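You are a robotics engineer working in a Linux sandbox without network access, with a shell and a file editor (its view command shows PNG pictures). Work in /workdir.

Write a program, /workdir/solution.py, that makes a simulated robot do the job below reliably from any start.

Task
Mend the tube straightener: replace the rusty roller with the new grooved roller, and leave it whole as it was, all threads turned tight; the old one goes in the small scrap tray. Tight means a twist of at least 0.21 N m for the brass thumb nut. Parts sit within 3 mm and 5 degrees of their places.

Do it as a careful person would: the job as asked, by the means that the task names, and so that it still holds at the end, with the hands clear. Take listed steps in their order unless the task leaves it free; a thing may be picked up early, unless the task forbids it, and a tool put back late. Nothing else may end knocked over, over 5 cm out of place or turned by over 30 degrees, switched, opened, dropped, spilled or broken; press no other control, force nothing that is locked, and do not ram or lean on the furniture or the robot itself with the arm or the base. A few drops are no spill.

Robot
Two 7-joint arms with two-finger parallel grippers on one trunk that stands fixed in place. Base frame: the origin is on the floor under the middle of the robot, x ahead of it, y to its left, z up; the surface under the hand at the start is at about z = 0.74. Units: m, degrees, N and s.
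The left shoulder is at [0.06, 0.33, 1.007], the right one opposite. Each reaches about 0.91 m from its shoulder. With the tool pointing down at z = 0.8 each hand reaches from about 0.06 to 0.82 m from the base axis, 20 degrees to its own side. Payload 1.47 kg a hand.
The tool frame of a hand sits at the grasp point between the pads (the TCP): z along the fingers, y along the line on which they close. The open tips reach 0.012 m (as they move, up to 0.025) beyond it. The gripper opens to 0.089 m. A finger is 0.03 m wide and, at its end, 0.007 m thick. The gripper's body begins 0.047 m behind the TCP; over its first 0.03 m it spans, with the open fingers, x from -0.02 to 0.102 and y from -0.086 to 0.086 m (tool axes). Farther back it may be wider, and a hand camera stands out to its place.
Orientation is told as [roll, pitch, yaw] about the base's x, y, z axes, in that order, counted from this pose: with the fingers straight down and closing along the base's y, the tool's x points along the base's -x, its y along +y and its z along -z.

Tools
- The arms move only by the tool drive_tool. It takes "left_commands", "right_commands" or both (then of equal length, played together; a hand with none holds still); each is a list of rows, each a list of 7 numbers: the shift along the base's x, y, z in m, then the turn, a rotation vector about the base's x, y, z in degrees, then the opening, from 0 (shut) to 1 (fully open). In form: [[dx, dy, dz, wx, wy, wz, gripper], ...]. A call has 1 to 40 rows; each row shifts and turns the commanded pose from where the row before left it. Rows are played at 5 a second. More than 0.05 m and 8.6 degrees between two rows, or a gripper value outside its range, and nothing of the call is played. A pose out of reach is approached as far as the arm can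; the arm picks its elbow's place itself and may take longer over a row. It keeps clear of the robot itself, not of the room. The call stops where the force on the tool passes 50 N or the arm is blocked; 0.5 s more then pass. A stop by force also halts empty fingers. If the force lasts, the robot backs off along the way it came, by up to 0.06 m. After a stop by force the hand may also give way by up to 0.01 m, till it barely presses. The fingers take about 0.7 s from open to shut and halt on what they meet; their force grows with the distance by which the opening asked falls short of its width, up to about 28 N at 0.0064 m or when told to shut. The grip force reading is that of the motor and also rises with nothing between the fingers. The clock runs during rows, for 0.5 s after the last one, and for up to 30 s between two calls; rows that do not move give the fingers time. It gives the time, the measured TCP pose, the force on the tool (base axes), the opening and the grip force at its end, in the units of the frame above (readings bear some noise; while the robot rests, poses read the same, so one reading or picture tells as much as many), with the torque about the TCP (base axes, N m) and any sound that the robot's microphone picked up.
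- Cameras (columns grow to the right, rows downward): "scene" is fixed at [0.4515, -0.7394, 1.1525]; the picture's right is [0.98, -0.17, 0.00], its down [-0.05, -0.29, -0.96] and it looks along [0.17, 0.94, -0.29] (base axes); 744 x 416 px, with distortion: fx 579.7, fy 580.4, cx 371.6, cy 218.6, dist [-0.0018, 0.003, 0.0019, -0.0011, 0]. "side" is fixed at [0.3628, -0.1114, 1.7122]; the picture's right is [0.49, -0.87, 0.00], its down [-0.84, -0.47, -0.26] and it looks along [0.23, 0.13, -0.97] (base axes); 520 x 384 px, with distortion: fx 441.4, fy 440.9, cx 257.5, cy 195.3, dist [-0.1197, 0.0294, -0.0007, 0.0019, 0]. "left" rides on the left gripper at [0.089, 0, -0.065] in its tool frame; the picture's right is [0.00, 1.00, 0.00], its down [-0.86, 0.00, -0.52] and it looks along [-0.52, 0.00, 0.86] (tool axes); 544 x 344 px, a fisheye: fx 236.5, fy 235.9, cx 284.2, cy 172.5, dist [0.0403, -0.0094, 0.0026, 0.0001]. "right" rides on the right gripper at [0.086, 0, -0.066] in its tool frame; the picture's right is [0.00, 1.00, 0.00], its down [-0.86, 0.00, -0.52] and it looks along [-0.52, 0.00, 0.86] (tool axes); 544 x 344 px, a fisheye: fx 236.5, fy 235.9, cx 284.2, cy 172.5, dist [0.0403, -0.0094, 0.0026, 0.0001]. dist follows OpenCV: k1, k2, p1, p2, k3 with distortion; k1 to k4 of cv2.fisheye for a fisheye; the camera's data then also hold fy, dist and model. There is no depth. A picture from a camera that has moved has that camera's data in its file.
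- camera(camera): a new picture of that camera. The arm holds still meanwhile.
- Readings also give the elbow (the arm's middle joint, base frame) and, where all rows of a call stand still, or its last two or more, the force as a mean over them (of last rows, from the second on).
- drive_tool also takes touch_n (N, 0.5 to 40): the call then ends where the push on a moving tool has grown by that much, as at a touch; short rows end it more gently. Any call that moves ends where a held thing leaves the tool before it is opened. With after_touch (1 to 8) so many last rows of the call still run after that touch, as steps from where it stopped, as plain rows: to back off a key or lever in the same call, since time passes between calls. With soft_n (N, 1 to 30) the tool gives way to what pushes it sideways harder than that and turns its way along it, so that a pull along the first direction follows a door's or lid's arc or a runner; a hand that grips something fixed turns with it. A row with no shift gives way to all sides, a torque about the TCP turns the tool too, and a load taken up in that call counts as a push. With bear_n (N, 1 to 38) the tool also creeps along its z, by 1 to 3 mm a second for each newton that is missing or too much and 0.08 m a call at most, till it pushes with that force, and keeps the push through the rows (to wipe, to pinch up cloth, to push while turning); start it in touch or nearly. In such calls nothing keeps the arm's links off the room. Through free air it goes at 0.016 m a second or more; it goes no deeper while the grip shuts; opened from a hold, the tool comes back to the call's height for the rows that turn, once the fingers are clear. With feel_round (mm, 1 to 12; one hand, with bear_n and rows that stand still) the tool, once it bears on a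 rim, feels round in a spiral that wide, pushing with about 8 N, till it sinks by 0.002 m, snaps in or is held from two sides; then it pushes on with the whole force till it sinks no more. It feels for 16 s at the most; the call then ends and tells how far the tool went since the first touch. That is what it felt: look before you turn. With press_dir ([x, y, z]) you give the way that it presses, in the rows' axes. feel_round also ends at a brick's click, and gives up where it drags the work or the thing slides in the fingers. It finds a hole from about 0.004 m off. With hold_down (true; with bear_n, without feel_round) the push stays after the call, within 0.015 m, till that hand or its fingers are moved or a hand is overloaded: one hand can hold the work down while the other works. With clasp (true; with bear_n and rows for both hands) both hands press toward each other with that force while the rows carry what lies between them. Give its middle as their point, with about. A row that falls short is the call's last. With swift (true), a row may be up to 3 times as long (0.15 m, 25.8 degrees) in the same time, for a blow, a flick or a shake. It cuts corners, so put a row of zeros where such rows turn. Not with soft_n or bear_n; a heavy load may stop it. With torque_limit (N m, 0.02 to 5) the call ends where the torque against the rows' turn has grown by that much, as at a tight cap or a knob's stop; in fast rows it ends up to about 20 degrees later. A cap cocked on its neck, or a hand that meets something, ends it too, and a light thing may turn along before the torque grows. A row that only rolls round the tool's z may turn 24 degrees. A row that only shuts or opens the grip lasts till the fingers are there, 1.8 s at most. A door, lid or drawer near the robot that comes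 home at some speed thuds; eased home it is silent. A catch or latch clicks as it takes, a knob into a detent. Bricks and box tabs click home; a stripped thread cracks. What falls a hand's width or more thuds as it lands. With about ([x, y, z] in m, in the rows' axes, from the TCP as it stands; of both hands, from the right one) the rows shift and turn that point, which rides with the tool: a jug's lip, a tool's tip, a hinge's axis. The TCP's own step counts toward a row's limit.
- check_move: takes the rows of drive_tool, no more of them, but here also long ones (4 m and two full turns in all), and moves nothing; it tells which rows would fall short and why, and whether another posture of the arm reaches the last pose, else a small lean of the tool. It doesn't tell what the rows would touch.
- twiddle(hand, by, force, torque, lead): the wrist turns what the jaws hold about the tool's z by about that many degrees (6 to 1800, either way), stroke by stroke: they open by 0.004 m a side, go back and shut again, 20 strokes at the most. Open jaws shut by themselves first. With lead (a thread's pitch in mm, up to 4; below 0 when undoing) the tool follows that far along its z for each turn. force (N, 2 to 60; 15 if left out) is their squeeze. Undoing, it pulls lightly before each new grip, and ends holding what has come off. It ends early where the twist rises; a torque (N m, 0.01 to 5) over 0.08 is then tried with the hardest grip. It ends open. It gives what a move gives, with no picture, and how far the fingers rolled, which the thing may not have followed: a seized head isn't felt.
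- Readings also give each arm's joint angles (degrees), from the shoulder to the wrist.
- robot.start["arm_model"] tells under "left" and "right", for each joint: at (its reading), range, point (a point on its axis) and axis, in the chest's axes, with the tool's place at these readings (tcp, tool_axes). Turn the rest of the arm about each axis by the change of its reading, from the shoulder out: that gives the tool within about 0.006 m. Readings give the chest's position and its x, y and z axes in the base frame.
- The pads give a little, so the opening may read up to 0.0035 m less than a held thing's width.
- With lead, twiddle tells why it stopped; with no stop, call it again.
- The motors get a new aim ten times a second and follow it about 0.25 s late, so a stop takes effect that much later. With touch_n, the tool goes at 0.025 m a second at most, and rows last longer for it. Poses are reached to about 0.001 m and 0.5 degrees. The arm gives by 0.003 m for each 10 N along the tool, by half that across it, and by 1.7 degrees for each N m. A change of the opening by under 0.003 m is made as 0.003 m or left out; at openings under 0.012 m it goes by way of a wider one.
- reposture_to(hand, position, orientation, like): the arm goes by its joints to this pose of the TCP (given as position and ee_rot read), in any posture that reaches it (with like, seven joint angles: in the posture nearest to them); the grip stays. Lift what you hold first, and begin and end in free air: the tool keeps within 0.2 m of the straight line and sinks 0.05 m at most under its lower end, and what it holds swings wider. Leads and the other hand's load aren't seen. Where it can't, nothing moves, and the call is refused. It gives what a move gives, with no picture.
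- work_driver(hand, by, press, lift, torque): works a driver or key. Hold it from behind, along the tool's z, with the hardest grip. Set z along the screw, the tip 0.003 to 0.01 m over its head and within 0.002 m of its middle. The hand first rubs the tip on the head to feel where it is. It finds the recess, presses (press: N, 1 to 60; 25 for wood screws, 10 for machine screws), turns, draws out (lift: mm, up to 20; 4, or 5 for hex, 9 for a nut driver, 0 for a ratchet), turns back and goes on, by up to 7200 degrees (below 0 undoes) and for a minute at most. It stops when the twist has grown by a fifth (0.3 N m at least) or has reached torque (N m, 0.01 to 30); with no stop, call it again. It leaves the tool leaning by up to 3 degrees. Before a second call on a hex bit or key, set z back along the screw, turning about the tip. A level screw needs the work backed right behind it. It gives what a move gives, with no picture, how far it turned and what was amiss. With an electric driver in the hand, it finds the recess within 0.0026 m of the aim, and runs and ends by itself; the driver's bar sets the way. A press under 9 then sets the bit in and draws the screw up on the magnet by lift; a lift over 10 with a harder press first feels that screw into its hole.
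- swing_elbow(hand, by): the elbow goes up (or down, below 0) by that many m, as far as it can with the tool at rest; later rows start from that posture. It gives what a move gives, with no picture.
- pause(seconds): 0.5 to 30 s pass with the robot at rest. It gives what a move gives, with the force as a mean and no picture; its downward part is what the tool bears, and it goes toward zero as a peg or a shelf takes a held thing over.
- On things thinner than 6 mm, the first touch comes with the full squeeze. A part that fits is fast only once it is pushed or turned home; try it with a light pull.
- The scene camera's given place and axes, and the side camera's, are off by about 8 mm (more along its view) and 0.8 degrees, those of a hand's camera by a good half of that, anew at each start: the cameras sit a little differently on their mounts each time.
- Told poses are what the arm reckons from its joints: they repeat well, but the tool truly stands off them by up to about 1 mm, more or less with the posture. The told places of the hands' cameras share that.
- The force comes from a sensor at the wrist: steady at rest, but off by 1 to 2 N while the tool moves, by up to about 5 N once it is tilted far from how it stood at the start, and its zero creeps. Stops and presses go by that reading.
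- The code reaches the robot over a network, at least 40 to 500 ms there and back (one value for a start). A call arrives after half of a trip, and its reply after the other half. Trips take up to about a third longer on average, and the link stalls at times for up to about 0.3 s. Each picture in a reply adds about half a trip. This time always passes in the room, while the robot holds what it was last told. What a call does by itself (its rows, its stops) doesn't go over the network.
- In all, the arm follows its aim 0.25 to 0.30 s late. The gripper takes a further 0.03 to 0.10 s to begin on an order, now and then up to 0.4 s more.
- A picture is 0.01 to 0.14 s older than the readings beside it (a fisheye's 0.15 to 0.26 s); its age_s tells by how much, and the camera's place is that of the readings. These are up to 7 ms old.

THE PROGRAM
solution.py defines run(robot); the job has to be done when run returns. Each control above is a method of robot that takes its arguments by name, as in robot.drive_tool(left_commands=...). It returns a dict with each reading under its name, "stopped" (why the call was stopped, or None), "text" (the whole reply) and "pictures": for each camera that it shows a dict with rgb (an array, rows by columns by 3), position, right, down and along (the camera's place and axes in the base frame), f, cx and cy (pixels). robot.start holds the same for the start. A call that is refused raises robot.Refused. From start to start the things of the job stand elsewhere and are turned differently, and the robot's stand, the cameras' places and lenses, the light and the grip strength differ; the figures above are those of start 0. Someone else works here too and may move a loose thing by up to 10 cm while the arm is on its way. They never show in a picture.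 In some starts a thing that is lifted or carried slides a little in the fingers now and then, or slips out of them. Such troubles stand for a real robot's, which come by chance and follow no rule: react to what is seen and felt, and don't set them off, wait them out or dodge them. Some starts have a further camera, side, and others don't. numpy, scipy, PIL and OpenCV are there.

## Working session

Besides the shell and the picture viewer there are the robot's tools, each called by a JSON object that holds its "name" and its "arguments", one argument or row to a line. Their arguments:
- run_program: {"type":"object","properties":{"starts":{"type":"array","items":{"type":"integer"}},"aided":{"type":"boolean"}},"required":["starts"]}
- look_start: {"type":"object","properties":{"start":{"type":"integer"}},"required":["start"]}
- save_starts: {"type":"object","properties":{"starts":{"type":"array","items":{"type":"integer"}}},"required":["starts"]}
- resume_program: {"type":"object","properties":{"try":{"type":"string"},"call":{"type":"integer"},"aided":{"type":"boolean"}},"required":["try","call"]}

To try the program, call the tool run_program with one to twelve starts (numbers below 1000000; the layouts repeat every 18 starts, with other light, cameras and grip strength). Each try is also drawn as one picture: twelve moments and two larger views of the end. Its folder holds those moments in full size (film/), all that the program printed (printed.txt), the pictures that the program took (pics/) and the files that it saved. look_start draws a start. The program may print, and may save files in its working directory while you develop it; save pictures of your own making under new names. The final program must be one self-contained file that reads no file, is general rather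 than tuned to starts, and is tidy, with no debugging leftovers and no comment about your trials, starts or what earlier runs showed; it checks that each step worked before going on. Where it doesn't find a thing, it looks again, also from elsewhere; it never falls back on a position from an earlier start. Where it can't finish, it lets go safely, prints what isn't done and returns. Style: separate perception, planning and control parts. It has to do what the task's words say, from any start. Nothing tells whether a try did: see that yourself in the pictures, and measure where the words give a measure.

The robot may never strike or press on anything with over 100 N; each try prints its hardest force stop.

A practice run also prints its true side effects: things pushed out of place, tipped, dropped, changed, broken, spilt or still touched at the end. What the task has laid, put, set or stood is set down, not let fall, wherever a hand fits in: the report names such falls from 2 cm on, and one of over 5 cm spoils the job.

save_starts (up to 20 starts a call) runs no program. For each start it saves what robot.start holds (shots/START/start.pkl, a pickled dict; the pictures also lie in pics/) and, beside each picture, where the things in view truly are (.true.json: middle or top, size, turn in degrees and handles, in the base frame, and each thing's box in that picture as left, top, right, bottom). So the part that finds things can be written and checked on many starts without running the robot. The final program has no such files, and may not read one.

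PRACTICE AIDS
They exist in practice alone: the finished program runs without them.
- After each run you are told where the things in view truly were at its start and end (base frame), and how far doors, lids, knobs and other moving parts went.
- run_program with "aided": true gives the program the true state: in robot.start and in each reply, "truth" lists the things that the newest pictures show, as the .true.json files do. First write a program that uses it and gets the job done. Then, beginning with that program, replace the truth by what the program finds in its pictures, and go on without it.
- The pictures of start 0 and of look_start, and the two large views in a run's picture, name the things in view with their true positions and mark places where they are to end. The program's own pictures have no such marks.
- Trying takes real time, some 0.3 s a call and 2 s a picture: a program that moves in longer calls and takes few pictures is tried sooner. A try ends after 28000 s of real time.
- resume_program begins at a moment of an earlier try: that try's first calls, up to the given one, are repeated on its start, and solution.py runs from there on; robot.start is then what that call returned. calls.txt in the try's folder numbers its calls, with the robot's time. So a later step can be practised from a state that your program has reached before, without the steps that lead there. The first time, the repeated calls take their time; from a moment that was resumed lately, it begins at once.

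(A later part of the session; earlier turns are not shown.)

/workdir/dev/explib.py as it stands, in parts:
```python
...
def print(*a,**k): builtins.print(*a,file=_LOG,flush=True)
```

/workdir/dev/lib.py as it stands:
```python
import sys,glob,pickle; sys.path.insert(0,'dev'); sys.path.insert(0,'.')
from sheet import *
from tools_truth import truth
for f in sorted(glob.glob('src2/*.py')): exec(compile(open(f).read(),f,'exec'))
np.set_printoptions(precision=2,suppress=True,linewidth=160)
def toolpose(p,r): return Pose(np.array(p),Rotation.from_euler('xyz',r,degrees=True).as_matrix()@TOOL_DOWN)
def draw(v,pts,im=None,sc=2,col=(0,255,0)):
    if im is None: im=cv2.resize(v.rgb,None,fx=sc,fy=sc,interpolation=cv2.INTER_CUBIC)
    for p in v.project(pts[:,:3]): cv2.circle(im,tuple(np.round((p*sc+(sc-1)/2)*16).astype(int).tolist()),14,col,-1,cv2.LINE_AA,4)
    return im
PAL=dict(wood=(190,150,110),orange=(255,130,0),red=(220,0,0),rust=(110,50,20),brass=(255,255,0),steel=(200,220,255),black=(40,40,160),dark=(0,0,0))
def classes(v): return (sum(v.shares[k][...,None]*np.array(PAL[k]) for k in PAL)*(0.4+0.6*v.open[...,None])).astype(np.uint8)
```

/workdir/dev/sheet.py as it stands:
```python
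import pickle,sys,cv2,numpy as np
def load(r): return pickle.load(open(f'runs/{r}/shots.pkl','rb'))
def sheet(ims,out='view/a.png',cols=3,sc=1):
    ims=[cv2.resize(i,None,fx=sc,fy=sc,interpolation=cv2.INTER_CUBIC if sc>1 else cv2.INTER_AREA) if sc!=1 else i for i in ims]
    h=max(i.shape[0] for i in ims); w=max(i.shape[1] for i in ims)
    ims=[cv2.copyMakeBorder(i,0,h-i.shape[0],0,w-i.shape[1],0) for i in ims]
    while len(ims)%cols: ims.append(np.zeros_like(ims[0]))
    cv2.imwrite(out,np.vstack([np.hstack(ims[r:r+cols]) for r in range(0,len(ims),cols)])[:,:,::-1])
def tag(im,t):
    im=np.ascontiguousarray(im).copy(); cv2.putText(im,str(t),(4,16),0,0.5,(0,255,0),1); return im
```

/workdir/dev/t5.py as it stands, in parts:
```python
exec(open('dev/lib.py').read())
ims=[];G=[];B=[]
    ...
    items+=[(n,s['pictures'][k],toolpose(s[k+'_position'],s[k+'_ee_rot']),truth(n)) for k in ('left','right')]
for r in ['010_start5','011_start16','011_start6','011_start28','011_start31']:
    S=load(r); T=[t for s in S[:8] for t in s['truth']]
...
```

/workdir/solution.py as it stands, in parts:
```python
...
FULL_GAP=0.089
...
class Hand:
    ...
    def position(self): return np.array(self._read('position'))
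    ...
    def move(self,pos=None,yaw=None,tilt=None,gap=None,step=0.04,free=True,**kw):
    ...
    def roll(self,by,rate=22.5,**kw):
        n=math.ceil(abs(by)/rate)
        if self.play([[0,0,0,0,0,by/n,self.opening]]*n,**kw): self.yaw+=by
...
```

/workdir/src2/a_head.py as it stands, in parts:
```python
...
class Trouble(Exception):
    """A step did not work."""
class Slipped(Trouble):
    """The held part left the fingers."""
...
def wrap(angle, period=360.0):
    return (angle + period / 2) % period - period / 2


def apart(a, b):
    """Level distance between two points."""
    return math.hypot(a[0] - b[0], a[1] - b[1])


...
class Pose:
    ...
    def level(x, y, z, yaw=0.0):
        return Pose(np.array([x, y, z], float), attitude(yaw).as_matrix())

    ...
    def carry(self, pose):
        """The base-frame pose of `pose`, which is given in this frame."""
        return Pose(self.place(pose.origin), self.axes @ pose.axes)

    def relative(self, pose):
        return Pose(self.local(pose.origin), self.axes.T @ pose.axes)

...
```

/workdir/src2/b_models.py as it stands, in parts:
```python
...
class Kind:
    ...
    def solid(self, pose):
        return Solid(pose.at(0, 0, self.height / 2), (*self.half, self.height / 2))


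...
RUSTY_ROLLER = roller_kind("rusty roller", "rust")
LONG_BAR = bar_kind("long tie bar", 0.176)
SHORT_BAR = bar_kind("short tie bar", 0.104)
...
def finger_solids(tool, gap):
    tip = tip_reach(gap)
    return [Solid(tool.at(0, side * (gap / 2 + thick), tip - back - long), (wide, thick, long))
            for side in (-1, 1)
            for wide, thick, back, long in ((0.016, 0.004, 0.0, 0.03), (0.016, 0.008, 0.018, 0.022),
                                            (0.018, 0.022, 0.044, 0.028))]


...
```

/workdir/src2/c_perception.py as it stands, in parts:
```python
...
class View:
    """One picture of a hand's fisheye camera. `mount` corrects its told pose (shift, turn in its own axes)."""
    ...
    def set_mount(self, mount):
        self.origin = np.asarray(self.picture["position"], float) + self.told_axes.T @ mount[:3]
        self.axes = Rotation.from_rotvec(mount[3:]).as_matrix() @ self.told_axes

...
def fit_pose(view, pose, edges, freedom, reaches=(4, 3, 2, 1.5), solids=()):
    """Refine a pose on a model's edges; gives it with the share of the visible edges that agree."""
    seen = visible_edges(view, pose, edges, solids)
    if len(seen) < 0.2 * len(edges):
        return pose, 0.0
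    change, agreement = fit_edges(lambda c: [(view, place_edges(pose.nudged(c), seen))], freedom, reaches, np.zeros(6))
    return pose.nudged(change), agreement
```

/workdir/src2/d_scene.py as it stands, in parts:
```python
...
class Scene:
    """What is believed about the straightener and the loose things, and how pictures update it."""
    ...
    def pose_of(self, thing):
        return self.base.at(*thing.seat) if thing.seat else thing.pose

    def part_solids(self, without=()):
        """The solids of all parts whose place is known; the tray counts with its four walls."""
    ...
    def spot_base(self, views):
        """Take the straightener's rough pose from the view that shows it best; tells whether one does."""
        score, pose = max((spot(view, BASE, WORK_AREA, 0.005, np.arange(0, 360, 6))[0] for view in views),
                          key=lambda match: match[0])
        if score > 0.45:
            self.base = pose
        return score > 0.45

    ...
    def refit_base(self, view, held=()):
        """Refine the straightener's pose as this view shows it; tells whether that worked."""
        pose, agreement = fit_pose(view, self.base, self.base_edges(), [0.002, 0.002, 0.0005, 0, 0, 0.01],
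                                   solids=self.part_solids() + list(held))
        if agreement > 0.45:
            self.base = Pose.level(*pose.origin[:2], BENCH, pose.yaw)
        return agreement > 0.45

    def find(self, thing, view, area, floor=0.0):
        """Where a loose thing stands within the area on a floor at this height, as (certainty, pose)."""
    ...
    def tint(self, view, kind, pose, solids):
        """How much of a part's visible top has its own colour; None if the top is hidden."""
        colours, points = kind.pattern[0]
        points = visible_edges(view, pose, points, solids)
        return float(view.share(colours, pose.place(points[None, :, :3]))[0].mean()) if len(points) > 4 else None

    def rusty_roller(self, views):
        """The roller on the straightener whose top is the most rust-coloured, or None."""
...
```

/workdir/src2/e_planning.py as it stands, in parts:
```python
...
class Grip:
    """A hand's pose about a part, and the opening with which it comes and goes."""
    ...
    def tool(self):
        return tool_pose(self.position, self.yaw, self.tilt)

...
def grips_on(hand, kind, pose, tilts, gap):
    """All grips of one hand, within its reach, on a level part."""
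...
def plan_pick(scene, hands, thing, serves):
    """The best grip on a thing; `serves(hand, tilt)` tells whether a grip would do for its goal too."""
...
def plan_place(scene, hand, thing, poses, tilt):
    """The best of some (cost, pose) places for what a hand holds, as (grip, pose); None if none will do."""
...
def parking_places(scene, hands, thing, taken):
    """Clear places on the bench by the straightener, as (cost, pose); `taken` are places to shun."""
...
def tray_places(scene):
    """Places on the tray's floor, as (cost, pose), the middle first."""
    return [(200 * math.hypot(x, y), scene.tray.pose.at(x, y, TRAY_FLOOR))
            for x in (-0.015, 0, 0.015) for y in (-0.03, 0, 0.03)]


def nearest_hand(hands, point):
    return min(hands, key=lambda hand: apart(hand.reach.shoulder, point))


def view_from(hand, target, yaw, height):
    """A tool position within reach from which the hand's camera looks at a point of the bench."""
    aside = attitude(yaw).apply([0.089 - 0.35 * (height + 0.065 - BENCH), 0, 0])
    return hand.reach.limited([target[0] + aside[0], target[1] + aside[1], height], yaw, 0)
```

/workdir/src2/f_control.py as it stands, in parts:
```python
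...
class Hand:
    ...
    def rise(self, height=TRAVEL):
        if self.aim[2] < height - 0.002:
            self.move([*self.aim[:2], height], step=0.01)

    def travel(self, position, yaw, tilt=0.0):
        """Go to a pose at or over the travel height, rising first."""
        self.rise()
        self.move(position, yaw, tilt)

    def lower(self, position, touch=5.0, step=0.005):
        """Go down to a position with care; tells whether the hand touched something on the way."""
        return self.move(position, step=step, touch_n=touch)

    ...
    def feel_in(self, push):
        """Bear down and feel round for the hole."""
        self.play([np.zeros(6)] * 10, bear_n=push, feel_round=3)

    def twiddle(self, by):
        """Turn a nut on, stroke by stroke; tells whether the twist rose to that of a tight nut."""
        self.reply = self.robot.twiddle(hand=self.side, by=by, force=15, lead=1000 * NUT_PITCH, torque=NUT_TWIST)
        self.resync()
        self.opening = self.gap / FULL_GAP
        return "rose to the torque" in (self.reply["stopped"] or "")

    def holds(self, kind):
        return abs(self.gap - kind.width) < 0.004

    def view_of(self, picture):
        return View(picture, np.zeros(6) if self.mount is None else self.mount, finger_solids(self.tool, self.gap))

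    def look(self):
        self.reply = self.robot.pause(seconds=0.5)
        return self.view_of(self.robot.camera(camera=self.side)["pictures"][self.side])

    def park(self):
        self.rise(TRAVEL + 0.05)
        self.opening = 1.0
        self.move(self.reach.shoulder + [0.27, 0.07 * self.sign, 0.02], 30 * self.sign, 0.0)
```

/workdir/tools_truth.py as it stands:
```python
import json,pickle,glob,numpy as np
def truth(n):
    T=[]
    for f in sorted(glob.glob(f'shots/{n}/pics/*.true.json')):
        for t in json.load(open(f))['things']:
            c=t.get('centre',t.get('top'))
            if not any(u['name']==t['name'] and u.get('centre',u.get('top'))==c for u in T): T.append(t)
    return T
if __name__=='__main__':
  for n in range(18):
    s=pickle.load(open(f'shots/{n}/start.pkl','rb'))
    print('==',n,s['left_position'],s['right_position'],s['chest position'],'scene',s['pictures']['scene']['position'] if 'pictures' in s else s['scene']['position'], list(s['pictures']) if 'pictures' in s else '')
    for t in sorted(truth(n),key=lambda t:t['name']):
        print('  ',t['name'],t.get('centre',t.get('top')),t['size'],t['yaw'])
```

```bash
cd /workdir; cat > src2/g_job.py <<'E'


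# ======================================================================================
# The job
# ======================================================================================

SURE = 0.3       # certainty from which a thing counts as found
TRIES = 5


class Job:
    def __init__(self, robot):
        self.robot = robot
        self.hands = [Hand(robot, "left"), Hand(robot, "right")]
        self.working = None
        self.scene = Scene()
        self.rusty = None

    def use(self, hand):
        """Make this the working hand, with the other one out of its way."""
        if hand is not self.working:
            for other in self.hands:
                if other is not hand:
                    other.park()
            self.working = hand
        return hand

    # ---- looking

    def look_at(self, target, turn, height):
        hand = self.use(nearest_hand(self.hands, target))
        hand.opening = hand.opening if hand.load else 1.0
        hand.travel(view_from(hand, target, hand.sign * turn, height), hand.sign * turn)
        return hand.look()

    def bench_views(self, near=None):
        """Views from two sides, first of a given place and then of the whole bench."""
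        places = [] if near is None else [near]
        for target in places + [(0.62, y) for y in (-0.2, -0.42, 0.05, 0.3)]:
            for turn in (20, 160):
                yield self.look_at(target, turn, TRAVEL + 0.05)

    def survey(self):
        """Find the straightener, calibrate both hand cameras on it and find the loose things."""
        scene = self.scene
        views = [hand.view_of(self.robot.start["pictures"][hand.side]) for hand in self.hands]
        if not scene.spot_base(views) and not any(scene.spot_base([view]) for view in self.bench_views()):
            raise Trouble("the straightener was not found")
        views = [view for hand in self.hands for view in self.calibrate(hand)]
        self.rusty = scene.rusty_roller(views)
        if self.rusty is None:
            raise Trouble("no roller looks rusty")
        self.rusty.kind = RUSTY_ROLLER
        for thing in (scene.tray, scene.spare):
            certainty, pose = max((scene.find(thing, view, WORK_AREA) for view in views), key=lambda match: match[0])
            if certainty > SURE:
                thing.pose = pose
            else:
                self.search(thing)

    def calibrate(self, hand):
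        """Find how the hand's camera sits on its mount, from views all round the straightener."""
        self.use(hand)
        views = []
        for turns in ((20, 15, 90, 165), (220, 130, 55)):
            for turn in turns:
                target = self.scene.base.place([0.02, 0.0 if views else 0.08 * hand.sign, 0.0])
                hand.travel(view_from(hand, target, hand.sign * turn, TRAVEL + (0.005 if views else 0.07)), hand.sign * turn)
                views.append(hand.look())
            for view in views:
                view.set_mount(np.zeros(6))
            hand.mount = self.scene.calibrate(views)
            if hand.mount is not None:
                for view in views:
                    view.set_mount(hand.mount)
                return views
        raise Trouble(f"the {hand.side} camera could not be calibrated")

    def confirm(self, thing, view):
        """Update a loose thing's pose from a view of where it was; tells whether it is there or close by."""
        for half in (0.015, 0.13):
            certainty, pose = self.scene.find(thing, view, (*thing.pose.origin[:2], half, half))
            if certainty > SURE:
                thing.pose = pose
                return True
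        return False

    def search(self, thing):
        near, thing.pose = thing.pose and thing.pose.origin, None
        for view in self.bench_views(near):
            certainty, pose = self.scene.find(thing, view, WORK_AREA)
            if certainty > SURE:
                thing.pose = pose
                return
        raise Trouble(f"the {thing.kind.name} was not found")

    def height_over_seat(self, thing, view):
        """How far a part stands over its seat; None if it is not seen there."""
        scene, kind = self.scene, thing.kind
        seat, others = scene.pose_of(thing), scene.part_solids([thing])
        fits = [fit_pose(view, seat.at(0, 0, z), kind.edges, [0.0003, 0.0003, 0.003, 0, 0, 0], (3, 2, 1.5), others)
                for z in np.arange(0.0, 0.025, 0.004)]
        pose, agreement = max(fits, key=lambda fit: fit[1])
        return pose.origin[2] - seat.origin[2] if agreement > 0.45 else None

    def measure_load(self, hand, view):
        """Where the held thing is, with the share of its edges that agree."""
        pose, agreement = fit_pose(view, hand.tool.carry(hand.hold), hand.load.kind.edges,
                                   [0.003, 0.003, 0.0003, 0.02, 0.02, 0.03 * bool(hand.load.kind.period)])
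        return pose, agreement

    # ---- taking and setting down

    def approach(self, thing, serves):
        """Bring a hand's open fingers round a thing, as it is seen from close by; gives the grip."""
        scene = self.scene
        for _ in range(TRIES):
            grip, planned = plan_pick(scene, self.hands, thing, serves), scene.pose_of(thing)
            hand = self.use(grip.hand)
            hand.opening = grip.gap / FULL_GAP
            hand.travel(grip.above, grip.yaw, grip.tilt)
            view = hand.look()
            if thing.seat:
                scene.refit_base(view)
            elif not self.confirm(thing, view):
                self.search(thing)
                continue
            pose = scene.pose_of(thing)
            turn = wrap(pose.yaw - planned.yaw, thing.kind.period) if thing.kind.period else 0.0
            if apart(pose.origin, planned.origin) > 0.008 or abs(turn) > 5:
                continue
            grip.position += pose.origin - planned.origin
            grip.yaw += turn
            hand.move(grip.above, grip.yaw)
            if not hand.lower(grip.position) or hand.position[2] < grip.position[2] + 0.002:
                return grip
        raise Trouble(f"the fingers did not get round the {thing.kind.name}")

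    def take(self, thing, serves):
        """Grip a thing and lift it to the travel height; gives the hand."""
        for _ in range(TRIES):
            grip = self.approach(thing, serves)
            hand = grip.hand
            hand.grip(0)
            if hand.holds(thing.kind):
                hand.load, hand.hold = thing, hand.tool.relative(self.scene.pose_of(thing))
                pose, agreement = self.measure_load(hand, hand.look())
                if agreement > 0.4:
                    hand.hold = hand.tool.relative(pose)
                    self.lift(hand)
                    return hand
            self.release(hand, grip.gap)
        raise Trouble(f"the {thing.kind.name} could not be gripped")

    def lift(self, hand):
        thing = hand.load
        if thing.seat and hand.move([*hand.aim[:2], TRAVEL], step=0.005, touch_n=18):
            raise Trouble(f"the {thing.kind.name} does not come off")
        thing.seat, thing.pose, thing.disturbed = None, None, True
        hand.rise()
        if not hand.holds(thing.kind):
            raise Slipped(f"the {thing.kind.name} slipped out")

    def release(self, hand, gap):
        hand.load = None
        hand.grip(gap)
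        hand.rise()

    def set_down(self, hand, grip, pose):
        """Lower what the hand holds until it stands at the pose, and let go; tells whether it does."""
        thing = hand.load
        hand.travel(grip.above, grip.yaw, grip.tilt)
        down = hand.aim[2] + pose.origin[2] - hand.tool.carry(hand.hold).origin[2]
        hand.lower([*grip.position[:2], down + 0.008])
        touched = hand.lower([*grip.position[:2], down - 0.008], touch=3.0, step=0.002)
        if not touched or hand.position[2] > down + 0.01:
            hand.rise()
            return False
        standing = hand.tool.carry(hand.hold)
        thing.pose = Pose.level(*standing.origin[:2], pose.origin[2], standing.yaw)
        self.release(hand, grip.gap)
        return True

    def lay_aside(self, hand):
        """Set what the hand holds down on a clear place of the bench."""
        thing, taken = hand.load, []
        for _ in range(TRIES):
            place = plan_place(self.scene, hand, thing, parking_places(self.scene, self.hands, thing, taken), hand.tilt)
            if place is None:
                break
            if self.set_down(hand, *place):
                return
            taken.append(place[1].origin)
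        raise Trouble(f"no clear place for the {thing.kind.name}")

    def fetch(self, thing, serves):
        """Get a thing into a grip that does for its goal, by way of the bench where the first does not."""
        for _ in range(3):
            hand = self.take(thing, serves)
            if serves(hand, hand.tilt):
                return hand
            self.lay_aside(hand)
        raise Trouble(f"no hand can bring the {thing.kind.name} to its place")

    def with_retries(self, thing, step):
        """Do a step on a thing; if the thing slips out, find it and do the step again."""
        for _ in range(TRIES):
            try:
                return step()
            except Slipped:
                hand = self.working
                if not thing.seat:
                    thing.pose = Pose.level(*hand.position[:2], BENCH)
                self.release(hand, thing.kind.width + 0.012)
                if not thing.seat:
                    self.search(thing)
        raise Trouble(f"the {thing.kind.name} keeps slipping")

    # ---- work on the straightener

    def undo(self, nut):
        """Unscrew a nut by half turns until it lifts off; gives the hand that holds it."""
        grip = self.approach(nut, lambda hand, tilt: True)
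        hand, start = grip.hand, 110 * grip.hand.sign - 90
        for stroke in range(24):
            risen = min(stroke / 2, 6) * NUT_PITCH
            hand.move(grip.position + risen * UP, step=0.004)
            hand.roll(start - hand.yaw)
            hand.grip(0)
            if not hand.holds(NUT):
                raise Trouble("the fingers do not find the nut")
            hand.roll(180)
            if stroke >= 11:
                hand.load, hand.hold = nut, hand.tool.relative(self.scene.pose_of(nut).at(0, 0, risen))
                if not hand.move(hand.aim + 0.016 * UP, step=0.002, touch_n=6) and hand.holds(NUT):
                    self.lift(hand)
                    return hand
                hand.load = None
            hand.grip(grip.gap)
        raise Trouble("the nut does not come off")

    def fit_on(self, hand, seat):
        """Lower the held part over the pins of its seat and let go."""
        scene, thing = self.scene, hand.load
        kind = thing.kind
        proud = 0.0105 if kind is NUT else 0.003
        place = plan_place(scene, hand, thing, [(0.0, scene.base.at(*seat))], 0)
        if place is None:
            raise Trouble(f"the {kind.name} cannot be brought to its seat")
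        grip = place[0]
        hand.travel(grip.above, grip.yaw)
        for _ in range(TRIES):
            self.line_up(hand, seat)
            home = hand.aim + (BENCH + seat[2] - hand.tool.carry(hand.hold).origin[2]) * UP
            hand.lower(home - 0.004 * UP, step=0.002)
            for _ in range(2):
                if hand.position[2] > home[2] + proud:
                    hand.feel_in(8)
                    hand.lower([*hand.aim[:2], home[2] - 0.004], step=0.002)
            if hand.position[2] < home[2] + proud:
                thing.seat = seat
                return self.release(hand, grip.gap)
        raise Trouble(f"the {kind.name} does not go over its pin")

    def line_up(self, hand, seat):
        """Hover with the held part just over the pins and bring it in line by sight."""
        scene, kind = self.scene, hand.load.kind
        for _ in range(2):
            held = hand.tool.carry(hand.hold)
            hand.move(hand.aim + (BENCH + STUD_TOP + 0.006 - held.origin[2]) * UP, step=0.006)
            view = hand.look()
            held, agreement = self.measure_load(hand, view)
            hand.hold = hand.tool.relative(held)
            if agreement < 0.4 or not scene.refit_base(view, [kind.solid(held)]):
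                raise Trouble(f"the {kind.name} and its seat are not seen clearly")
            error = (scene.base.place(seat) - held.origin) * [1, 1, 0]
            turn = wrap(scene.base.yaw - held.yaw, kind.period) if kind.period else 0.0
            hand.move([*(hand.position + error)[:2], hand.aim[2]], hand.yaw + turn)
            if np.linalg.norm(error) < 0.002 and abs(turn) < 1:
                return

    def mount(self, thing, seat):
        def serves(hand, tilt):
            return tilt < 5 and any(grips_on(hand, thing.kind, self.scene.base.at(*seat), [0], 0.0))

        hand = self.fetch(thing, serves)
        self.fit_on(hand, seat)
        height = self.height_over_seat(thing, hand.look())
        if height is None or height > (0.0115 if thing.kind is NUT else 0.003):
            raise Trouble(f"the {thing.kind.name} does not sit on its seat")

    def tighten(self, nut):
        """Screw a nut down until its twist is that of a tight one, and see that it is home."""
        grip = self.approach(nut, lambda hand, tilt: True)
        hand = grip.hand
        height = 6 * NUT_PITCH if nut.disturbed else 0.0
        for _ in range(8):
            hand.move(grip.position + height * UP, 90 * hand.sign, 0.0, step=0.004)
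            tight = hand.twiddle(720)
            height = max(0.0, height - 2 * NUT_PITCH)
            if tight:
                self.release(hand, grip.gap)
                hand.move(grip.above, 90 * hand.sign, 0.0)
                view = hand.look()
                self.scene.refit_base(view)
                height = self.height_over_seat(nut, view)
                if height is None or height > 0.0015:
                    raise Trouble("a nut binds before it is home")
                return
        raise Trouble("a nut does not come tight")

    def scrap(self, roller):
        scene = self.scene

        def serves(hand, tilt):
            return any(any(grips_on(hand, roller.kind, pose, [tilt], 0.0)) for _, pose in tray_places(scene))

        hand = self.fetch(roller, serves)
        for _ in range(TRIES):
            place = plan_place(scene, hand, roller, tray_places(scene), hand.tilt)
            if place is None:
                raise Trouble("the tray is out of reach")
            grip, before = place[0], scene.tray.pose
            hand.travel(grip.above + 0.03 * UP, grip.yaw, grip.tilt)
            if not self.confirm(scene.tray, hand.look()):
                raise Trouble("the tray is not seen")
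            if apart(scene.tray.pose.origin, before.origin) < 0.008 and self.set_down(hand, *place):
                return
        raise Trouble("the rusty roller could not be set down in the tray")

    def steps(self):
        """The job's steps, as (what is to be done, function)."""
        scene = self.scene
        yield "find the straightener, the tray and the new roller", self.survey
        rusty, seat = self.rusty, self.rusty.seat
        bar = next(bar for bar in scene.bars if bar.seat[0] == seat[0])
        nuts = [nut for nut in scene.nuts if nut.seat[0] == seat[0]]
        seats = {thing: thing.seat for thing in (bar, *nuts)}
        retry = self.with_retries
        for nut in nuts:
            yield "take a nut off", lambda: retry(nut, lambda: nut.seat and self.lay_aside(self.undo(nut)))
        yield "take the bar off", lambda: retry(bar, lambda: bar.seat and self.lay_aside(self.take(bar, lambda hand, tilt: True)))
        yield "scrap", lambda: retry(rusty, lambda: self.scrap(rusty))
        yield "fit", lambda: retry(scene.spare, lambda: self.mount(scene.spare, seat))
        yield "bar", lambda: retry(bar, lambda: self.mount(bar, seats[bar]))
        for nut in nuts:
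            yield "nut", lambda: retry(nut, lambda: self.mount(nut, seats[nut]))
            yield "tighten", lambda: self.tighten(nut)
        for nut in scene.nuts:
            if nut not in nuts:
                yield "tighten other", lambda: self.tighten(nut)


def run(robot):
    job = Job(robot)
    for name, step in job.steps():
        step()
    job.working.park()
E
cat > dev/hooks.py <<'E'


# ---- development hooks (not part of the final program)
import pickle as _pk, traceback as _tb, time as _time, functools as _ft
_LOG=open('log.txt','w'); _SHOTS=[]; _JOB=[None]; _STACK=[]
def _log(*a): print('  '*len(_STACK)+' '.join(map(str,a)),file=_LOG,flush=True)
def _fmt(x):
    if isinstance(x,Pose): return '<%.4f %.4f %.4f y%.1f l%.1f>'%(*x.origin,x.yaw,x.lean)
    if isinstance(x,Thing): return x.kind.name
    if isinstance(x,Hand): return x.side
    if isinstance(x,Grip): return 'Grip(%s %s y%.0f t%.0f g%.3f)'%(x.hand.side,_fmt(x.position),x.yaw,x.tilt,x.gap)
    if isinstance(x,(float,np.floating)): return '%.4g'%x
    if isinstance(x,np.ndarray): return '['+' '.join('%.4f'%v for v in x.ravel()[:6])+']'
    if isinstance(x,View): return 'view%s'%getattr(x,'n','')
    if isinstance(x,(tuple,list)): return '('+','.join(_fmt(v) for v in x[:5])+')'
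    if callable(x): return 'f'
    if isinstance(x,Kind): return x.name
    return str(x)[:40]
class _Proxy:
    def __init__(s,r): s.r=r; s.start=r.start; s.n=0; s.truth=None
    def __getattr__(s,name):
        f=getattr(s.r,name)
        def g(**kw):
            r=f(**kw); s.n+=1
            if r.get('truth'): s.truth=r['truth']
            if name in('camera','pause','check_move'): return r
            side=kw.get('hand') or ('left' if 'left_commands' in kw else 'right'); k=side+'_'
            opt={a:b for a,b in kw.items() if 'commands' not in a and a!='hand'}
            ex=' | '.join(x for x in r['text'].split('\n') if not x.startswith(('time_s','left_','right_','chest','stops so far')) and 'joints allow' not in x)
            ex=ex.replace('the force on the tool changed by as much as was asked','TOUCH').split('; the commanded')[0]+' '+' '.join(x for x in r['text'].split('\n')[-4:] if x.startswith(('fingers rolled','strokes','sound')))
            _log('#%d t%.0f %s n%d'%(s.n,r['time_s'],side[0],len(kw.get(k+'commands',[]))),opt or '','p',r[k+'position'],'e',r[k+'ee_rot'],'F',r[k+'contact_force'],'Mz',r[k+'moment'][2],'gap',r[k+'finger_gap'],'gf',r[k+'grip_force'],ex[:200])
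            return r
        return g
def _trace(cls,name):
    f=getattr(cls,name) if cls else globals()[name]
    def g(*a,**k):
        _log('>',name,*[_fmt(x) for x in (a[1:] if cls else [])]); _STACK.append(name)
        try: r=f(*a,**k)
        except Exception as e:
            _STACK.pop(); _log('!',name,repr(e)); raise
        _STACK.pop()
        if r is not None: _log('<',name,_fmt(r))
        return r
    if cls: setattr(cls,name,g)
    else: globals()[name]=g
def _leaf(cls,name):
    f=getattr(cls,name) if cls else globals()[name]
    def g(*a,**k):
        r=f(*a,**k); _log('=',name,*[_fmt(x) for x in (a[1:] if cls else []) if not isinstance(x,list)],'->',_fmt(r),*([_fmt(a[0].base)] if name in('refit_base','calibrate','spot_base') else [])); return r
    if cls: setattr(cls,name,g)
    else: globals()[name]=g
for _n in list(vars(Job)):
    if callable(getattr(Job,_n)) and not _n.startswith('_') and _n not in('use','steps','bench_views','with_retries','measure_load','height_over_seat','look_at'): _trace(Job,_n)
for _c,_n in [(Job,'measure_load'),(Job,'height_over_seat')]+[(Scene,n) for n in vars(Scene) if n in('find','refit_base','calibrate','spot_base','rusty_roller','measure_held','height_over_seat','find_anywhere')]+[(None,'plan_pick'),(None,'plan_place')]:
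    if _c is None or hasattr(_c,_n): _leaf(_c,_n)
_look=Hand.look
def _look2(h):
    v=_look(h); v.n=h.robot.n; sc=_JOB[0].scene; P=lambda p:p and (p.origin,p.axes)
    _SHOTS.append(dict(n=v.n,side=h.side,stack=list(_STACK),pic={k:x for k,x in v.picture.items() if k!='rgb'},tool=P(h.tool),gap=h.gap,mount=h.mount,truth=h.robot.truth,base=P(sc.base),
        things=[(t.kind.name,t.seat,P(t.pose),t.disturbed) for t in sc.things],load=h.load and sc.things.index(h.load),hold=P(h.hold)))
    _log('* look',v.n,*([ '%s%s/%d'%(t['name'].split()[0],t['centre'],t.get('tilt',0)) for t in h.robot.truth if 'centre' in t and apart(t['centre'],h.position)<0.03] if h.robot.truth else []))
    return v
Hand.look=_look2
_init=Job.__init__
def _init2(j,r): _JOB[0]=j; _init(j,r)
Job.__init__=_init2
_run=run
def run(robot):
    try: _run(_Proxy(robot)); _log('END')
    except Exception as e: _log(_tb.format_exc()); print('FAILED',repr(e))
    finally: _pk.dump(_SHOTS,open('meta.pkl','wb'))
E
cat > build.sh <<'E'
#!/bin/bash
# build.sh [dev] [extra files]
cd /workdir; cat src2/*.py > solution.py
if [ "$1" = dev ]; then shift; cat dev/hooks.py "$@" >> solution.py; fi
python -c "import ast;ast.parse(open('solution.py').read())" && wc -l solution.py
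E
chmod +x build.sh; ./build.sh dev
cat > dev/t6.py <<'E'
exec(open('dev/lib.py').read())
import time
for r in ['010_start5','011_start16','011_start6','011_start28','011_start31']:
  for side in ('left','right'):
    S=[s for s in load(r)[:8] if s['side']==side]
    c=[t['centre'] for t in S[0]['truth'] if t['name']=='long tie bar'][0]
    V=[View(s['pic'],np.zeros(6),finger_solids(toolpose(s['pos'],s['rot']),s['gap'])) for s in S]
    sc=Scene(); sc.base=Pose.level(c[0]+.012,c[1]-.01,BENCH,2); t0=time.time()
    m=sc.calibrate(V); print(r,side,m*1e3,(sc.base.origin[:2]-c[:2])*1e3,round(sc.base.yaw,2),round(time.time()-t0,1),[[round(sc.tint(v,RUSTY_ROLLER,sc.pose_of(x),sc.part_solids([x])) or -1,2) for v in V] for x in sc.rollers[:2]],sc.rollers.index(sc.rusty_roller(V)))
    t0=time.time(); print('    ',[round(sc.find(sc.tray,v,WORK_AREA)[0],2) for v in V],[round(sc.find(sc.spare,v,WORK_AREA)[0],2) for v in V],round(time.time()-t0,1))
E
python dev/t6.py
```

```text
1243 solution.py
010_start5 left [ 5.65  2.17 -2.65  0.55 -3.12  2.93] [ 0.96 -1.03] -0.05 1.0 [[0.0, 0.0, 0.0, 0.0], [0.77, 0.75, 0.73, 0.81]] 1
     [0.67, 0.16, 0.23, 0.32] [0.38, 0.33, 0.09, 0.42] 6.2
010_start5 right [-2.51  3.81 10.83  7.59 -1.35 -2.64] [ 1.06 -0.42] -0.01 1.0 [[0.0, 0.0, 0.0, 0.0], [0.83, 0.59, 0.71, 0.85]] 1
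     [0.33, 0.39, 0.14, 0.31] [0.21, 0.33, 0.38, 0.08] 5.6
011_start16 left [-0.82 -2.88 -2.62 12.41 -8.79 -3.99] [ 0.94 -0.25] 0.14 0.9 [[0.0, 0.0, 0.0, 0.0], [0.52, 0.8, 0.76, 0.87]] 1
     [0.71, 0.22, 0.37, 0.26] [0.52, 0.58, 0.55, 0.36] 5.7
011_start16 right [ 2.82  0.27  2.55 -0.56  4.26  2.06] [ 1.06 -0.02] -0.09 0.9 [[0.01, 0.0, 0.0, 0.0], [0.67, 0.44, 0.72, 0.83]] 1
     [0.4, 0.38, 0.17, 0.5] [0.19, 0.37, 0.62, 0.18] 5.7
011_start6 left [ 4.97  0.69  7.56  7.79 -9.46 -4.83] [-0.02 -0.26] 0.17 1.1 [[0.0, 0.0, 0.0, 0.0], [0.24, 0.67, 0.73, 0.81]] 1
     [0.55, 0.39, 0.34, 0.39] [0.33, 0.36, 0.45, 0.11] 5.7
011_start6 right [ 3.06  2.36 -2.36 -7.72 -3.   -4.27] [-0.03 -1.26] -0.24 1.1 [[0.0, 0.0, 0.0, 0.0], [0.75, 0.34, 0.67, 0.77]] 1
     [0.56, 0.37, 0.22, 0.31] [0.72, 0.12, 0.19, 0.12] 6.1
011_start28 left [ 0.07  2.04  0.85  0.39 -3.04 -6.33] [0.04 0.65] -0.01 1.1 [[0.0, 0.0, 0.0, 0.0], [0.54, 0.84, 0.75, 0.87]] 1
     [0.61, 0.16, 0.18, 0.47] [0.13, 0.6, 0.66, 0.63] 6.4
011_start28 right [3.14 8.67 0.11 5.32 2.41 7.85] [0.55 0.18] 0.05 1.1 [[0.01, 0.0, 0.0, 0.0], [0.76, 0.54, 0.67, 0.8]] 1
     [0.27, 0.33, 0.19, 0.21] [0.14, 0.38, 0.65, 0.52] 6.5
011_start31 left [-0.05  3.07 -1.22  2.9   4.21 -6.55] [1.43 0.39] -0.12 1.1 [[0.0, 0.0, 0.0, 0.0], [0.41, 0.66, 0.71, 0.87]] 1
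     [0.77, 0.62, 0.25, 0.16] [0.42, 0.5, 0.72, 0.11] 6.5
011_start31 right [ 1.07 -3.79  0.13 -3.05 -2.79  6.09] [1.13 0.93] 0.09 1.1 [[0.01, 0.0, 0.0, 0.0], [0.68, 0.38, 0.69, 0.82]] 1
     [0.64, 0.46, 0.12, 0.49] [0.6, 0.23, 0.3, 0.44] 6.3
```

{"name": "run_program", "arguments": {
  "starts": [40,52,42,47],
  "aided": true
}}

```text
start 40: the program ran to its end; ended at 1055 s after 360 calls; force stops 0; side effects: none; picture: runs/014_start40/film.png
truly, at the start (base frame, m): grooved roller middle [0.564, -0.002, 0.783], turned -90.0 degrees; grooved roller middle [0.568, -0.259, 0.752], turned 148.0 degrees; grooved roller middle [0.564, -0.146, 0.783], turned -90.0 degrees; grooved roller middle [0.613, -0.038, 0.783], turned -90.0 degrees; grooved roller middle [0.613, -0.11, 0.783], turned -90.0 degrees; long tie bar middle [0.564, -0.074, 0.801], turned -90.0 degrees; short tie bar middle [0.613, -0.074, 0.801], turned -90.0 degrees; brass thumb nut middle [0.564, -0.002, 0.813], turned -90.0 degrees; brass thumb nut middle [0.564, -0.146, 0.813], turned -90.0 degrees; brass thumb nut middle [0.613, -0.038, 0.813], turned -90.0 degrees; brass thumb nut middle [0.613, -0.11, 0.813], turned -90.0 degrees; rusty roller middle [0.564, -0.074, 0.783], turned -90.0 degrees; strt scrap top [0.589, 0.194, 0.744], turned -68.0 degrees; small scrap tray middle [0.589, 0.194, 0.758], turned -68.0 degrees
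truly, at the end (base frame, m): grooved roller middle [0.564, -0.002, 0.783], turned -90.0 degrees; grooved roller middle [0.564, -0.073, 0.783], turned 102.0 degrees; grooved roller middle [0.564, -0.146, 0.783], turned -90.0 degrees; grooved roller middle [0.613, -0.038, 0.783], turned -90.0 degrees; grooved roller middle [0.613, -0.11, 0.783], turned -90.0 degrees; long tie bar middle [0.564, -0.074, 0.801], turned -90.0 degrees; short tie bar middle [0.613, -0.074, 0.801], turned -90.0 degrees; brass thumb nut middle [0.564, -0.002, 0.813], turned 169.0 degrees; brass thumb nut middle [0.564, -0.146, 0.813], turned 11.0 degrees; brass thumb nut middle [0.613, -0.038, 0.813], turned -101.0 degrees; brass thumb nut middle [0.613, -0.11, 0.813], turned -102.0 degrees; rusty roller middle [0.591, 0.196, 0.756], turned 150.0 degrees; strt scrap top [0.589, 0.194, 0.744], turned -68.0 degrees; small scrap tray middle [0.589, 0.194, 0.758], turned -68.0 degrees

start 52: the program ran to its end; ended at 294 s after 167 calls; force stops 0; side effects: strt nut0 is still touched; picture: runs/014_start52/film.png
truly, at the start (base frame, m): grooved roller middle [0.613, 0.048, 0.783], turned -90.0 degrees; grooved roller middle [0.767, 0.023, 0.752], turned -133.0 degrees; grooved roller middle [0.614, -0.096, 0.783], turned -90.0 degrees; grooved roller middle [0.662, 0.012, 0.783], turned -90.0 degrees; grooved roller middle [0.663, -0.06, 0.783], turned -90.0 degrees; long tie bar middle [0.614, -0.024, 0.801], turned -90.0 degrees; short tie bar middle [0.663, -0.024, 0.801], turned -90.0 degrees; brass thumb nut middle [0.613, 0.048, 0.813], turned -90.0 degrees; brass thumb nut middle [0.614, -0.096, 0.813], turned -90.0 degrees; brass thumb nut middle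 [0.662, 0.012, 0.813], turned -90.0 degrees; brass thumb nut middle [0.663, -0.06, 0.813], turned -90.0 degrees; rusty roller middle [0.614, -0.024, 0.783], turned -90.0 degrees; strt scrap top [0.63, 0.226, 0.744], turned -93.0 degrees; small scrap tray middle [0.63, 0.226, 0.758], turned -93.0 degrees
truly, at the end (base frame, m): grooved roller middle [0.613, 0.048, 0.783], turned -90.0 degrees; grooved roller middle [0.767, 0.023, 0.752], turned -133.0 degrees; grooved roller middle [0.614, -0.096, 0.783], turned -90.0 degrees; grooved roller middle [0.662, 0.012, 0.783], turned -90.0 degrees; grooved roller middle [0.663, -0.06, 0.783], turned -90.0 degrees; long tie bar middle [0.614, -0.024, 0.801], turned -90.0 degrees; short tie bar middle [0.663, -0.024, 0.801], turned -90.0 degrees; brass thumb nut middle [0.533, -0.082, 0.85], turned -170.0 degrees; brass thumb nut middle [0.507, -0.025, 0.748], turned -153.0 degrees; brass thumb nut middle [0.662, 0.012, 0.813], turned -90.0 degrees; brass thumb nut middle [0.663, -0.06, 0.813], turned -90.0 degrees; rusty roller middle [0.614, -0.024, 0.783], turned -90.0 degrees; strt scrap top [0.63, 0.226, 0.744], turned -93.0 degrees; small scrap tray middle [0.63, 0.226, 0.758], turned -93.0 degrees; leaflet middle [0.956, -0.022, 0.873], turned -82.0 degrees
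FAILED Trouble('the left hand was stopped: out of reach')

start 42: the program ran to its end; ended at 377 s after 193 calls; force stops 0; side effects: strt rusty is still touched; picture: runs/014_start42/film.png
truly, at the start (base frame, m): grooved roller middle [0.564, -0.102, 0.783], turned -90.0 degrees; grooved roller middle [0.675, -0.418, 0.752], turned -73.0 degrees; grooved roller middle [0.564, -0.246, 0.783], turned -90.0 degrees; grooved roller middle [0.613, -0.138, 0.783], turned -90.0 degrees; grooved roller middle [0.613, -0.21, 0.783], turned -90.0 degrees; long tie bar middle [0.564, -0.174, 0.801], turned -90.0 degrees; short tie bar middle [0.613, -0.174, 0.801], turned -90.0 degrees; brass thumb nut middle [0.564, -0.102, 0.813], turned -90.0 degrees; brass thumb nut middle [0.564, -0.246, 0.813], turned -90.0 degrees; brass thumb nut middle [0.613, -0.138, 0.813], turned -90.0 degrees; brass thumb nut middle [0.613, -0.21, 0.813], turned -90.0 degrees; rusty roller middle [0.564, -0.174, 0.783], turned -90.0 degrees; strt scrap top [0.563, 0.094, 0.744], turned -80.0 degrees; small scrap tray middle [0.563, 0.094, 0.758], turned -80.0 degrees
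truly, at the end (base frame, m): grooved roller middle [0.564, -0.102, 0.783], turned -90.0 degrees; grooved roller middle [0.675, -0.418, 0.752], turned -73.0 degrees; grooved roller middle [0.564, -0.246, 0.783], turned -90.0 degrees; grooved roller middle [0.613, -0.138, 0.783], turned -90.0 degrees; grooved roller middle [0.613, -0.21, 0.783], turned -90.0 degrees; long tie bar middle [0.458, -0.334, 0.745], turned -90.0 degrees; short tie bar middle [0.613, -0.174, 0.801], turned -90.0 degrees; brass thumb nut middle [0.46, -0.075, 0.748], turned -157.0 degrees; brass thumb nut middle [0.458, -0.175, 0.748], turned -159.0 degrees; brass thumb nut middle [0.613, -0.138, 0.813], turned -90.0 degrees; brass thumb nut middle [0.613, -0.21, 0.813], turned -90.0 degrees; rusty roller middle [0.562, 0.059, 0.881], turned -50.0 degrees; strt scrap top [0.563, 0.094, 0.744], turned -80.0 degrees; small scrap tray middle [0.563, 0.094, 0.758], turned -80.0 degrees; leaflet middle [0.831, -0.11, 0.873], turned -93.0 degrees
FAILED Trouble('the right hand was stopped: out of reach')

start 47: the program ran to its end; ended at 326 s after 180 calls; force stops 0; side effects: strt bar long is still touched; picture: runs/014_start47/film.png
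truly, at the start (base frame, m): grooved roller middle [0.564, -0.002, 0.783], turned -90.0 degrees; grooved roller middle [0.439, -0.134, 0.752], turned -115.0 degrees; grooved roller middle [0.564, -0.146, 0.783], turned -90.0 degrees; grooved roller middle [0.613, -0.038, 0.783], turned -90.0 degrees; grooved roller middle [0.613, -0.11, 0.783], turned -90.0 degrees; long tie bar middle [0.564, -0.074, 0.801], turned -90.0 degrees; short tie bar middle [0.613, -0.074, 0.801], turned -90.0 degrees; brass thumb nut middle [0.564, -0.002, 0.813], turned -90.0 degrees; brass thumb nut middle [0.564, -0.146, 0.813], turned -90.0 degrees; brass thumb nut middle [0.613, -0.038, 0.813], turned -90.0 degrees; brass thumb nut middle [0.613, -0.11, 0.813], turned -90.0 degrees; rusty roller middle [0.564, -0.074, 0.783], turned -90.0 degrees; strt scrap top [0.513, 0.182, 0.744], turned -61.0 degrees; small scrap tray middle [0.513, 0.182, 0.758], turned -61.0 degrees
truly, at the end (base frame, m): grooved roller middle [0.564, -0.002, 0.783], turned -90.0 degrees; grooved roller middle [0.439, -0.134, 0.752], turned -115.0 degrees; grooved roller middle [0.564, -0.146, 0.783], turned -90.0 degrees; grooved roller middle [0.613, -0.038, 0.783], turned -90.0 degrees; grooved roller middle [0.613, -0.11, 0.783], turned -90.0 degrees; long tie bar middle [0.563, -0.073, 0.847], turned -90.0 degrees; short tie bar middle [0.613, -0.074, 0.801], turned -90.0 degrees; brass thumb nut middle [0.48, -0.213, 0.748], turned -158.0 degrees; brass thumb nut middle [0.458, -0.034, 0.748], turned -159.0 degrees; brass thumb nut middle [0.613, -0.038, 0.813], turned -90.0 degrees; brass thumb nut middle [0.613, -0.11, 0.813], turned -90.0 degrees; rusty roller middle [0.564, -0.074, 0.783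], turned -90.0 degrees; strt scrap top [0.513, 0.182, 0.744], turned -61.0 degrees; small scrap tray middle [0.513, 0.182, 0.758], turned -61.0 degrees; leaflet middle [0.858, 0.038, 0.873], turned -82.0 degrees
FAILED Trouble('no clear place for the long tie bar')
```

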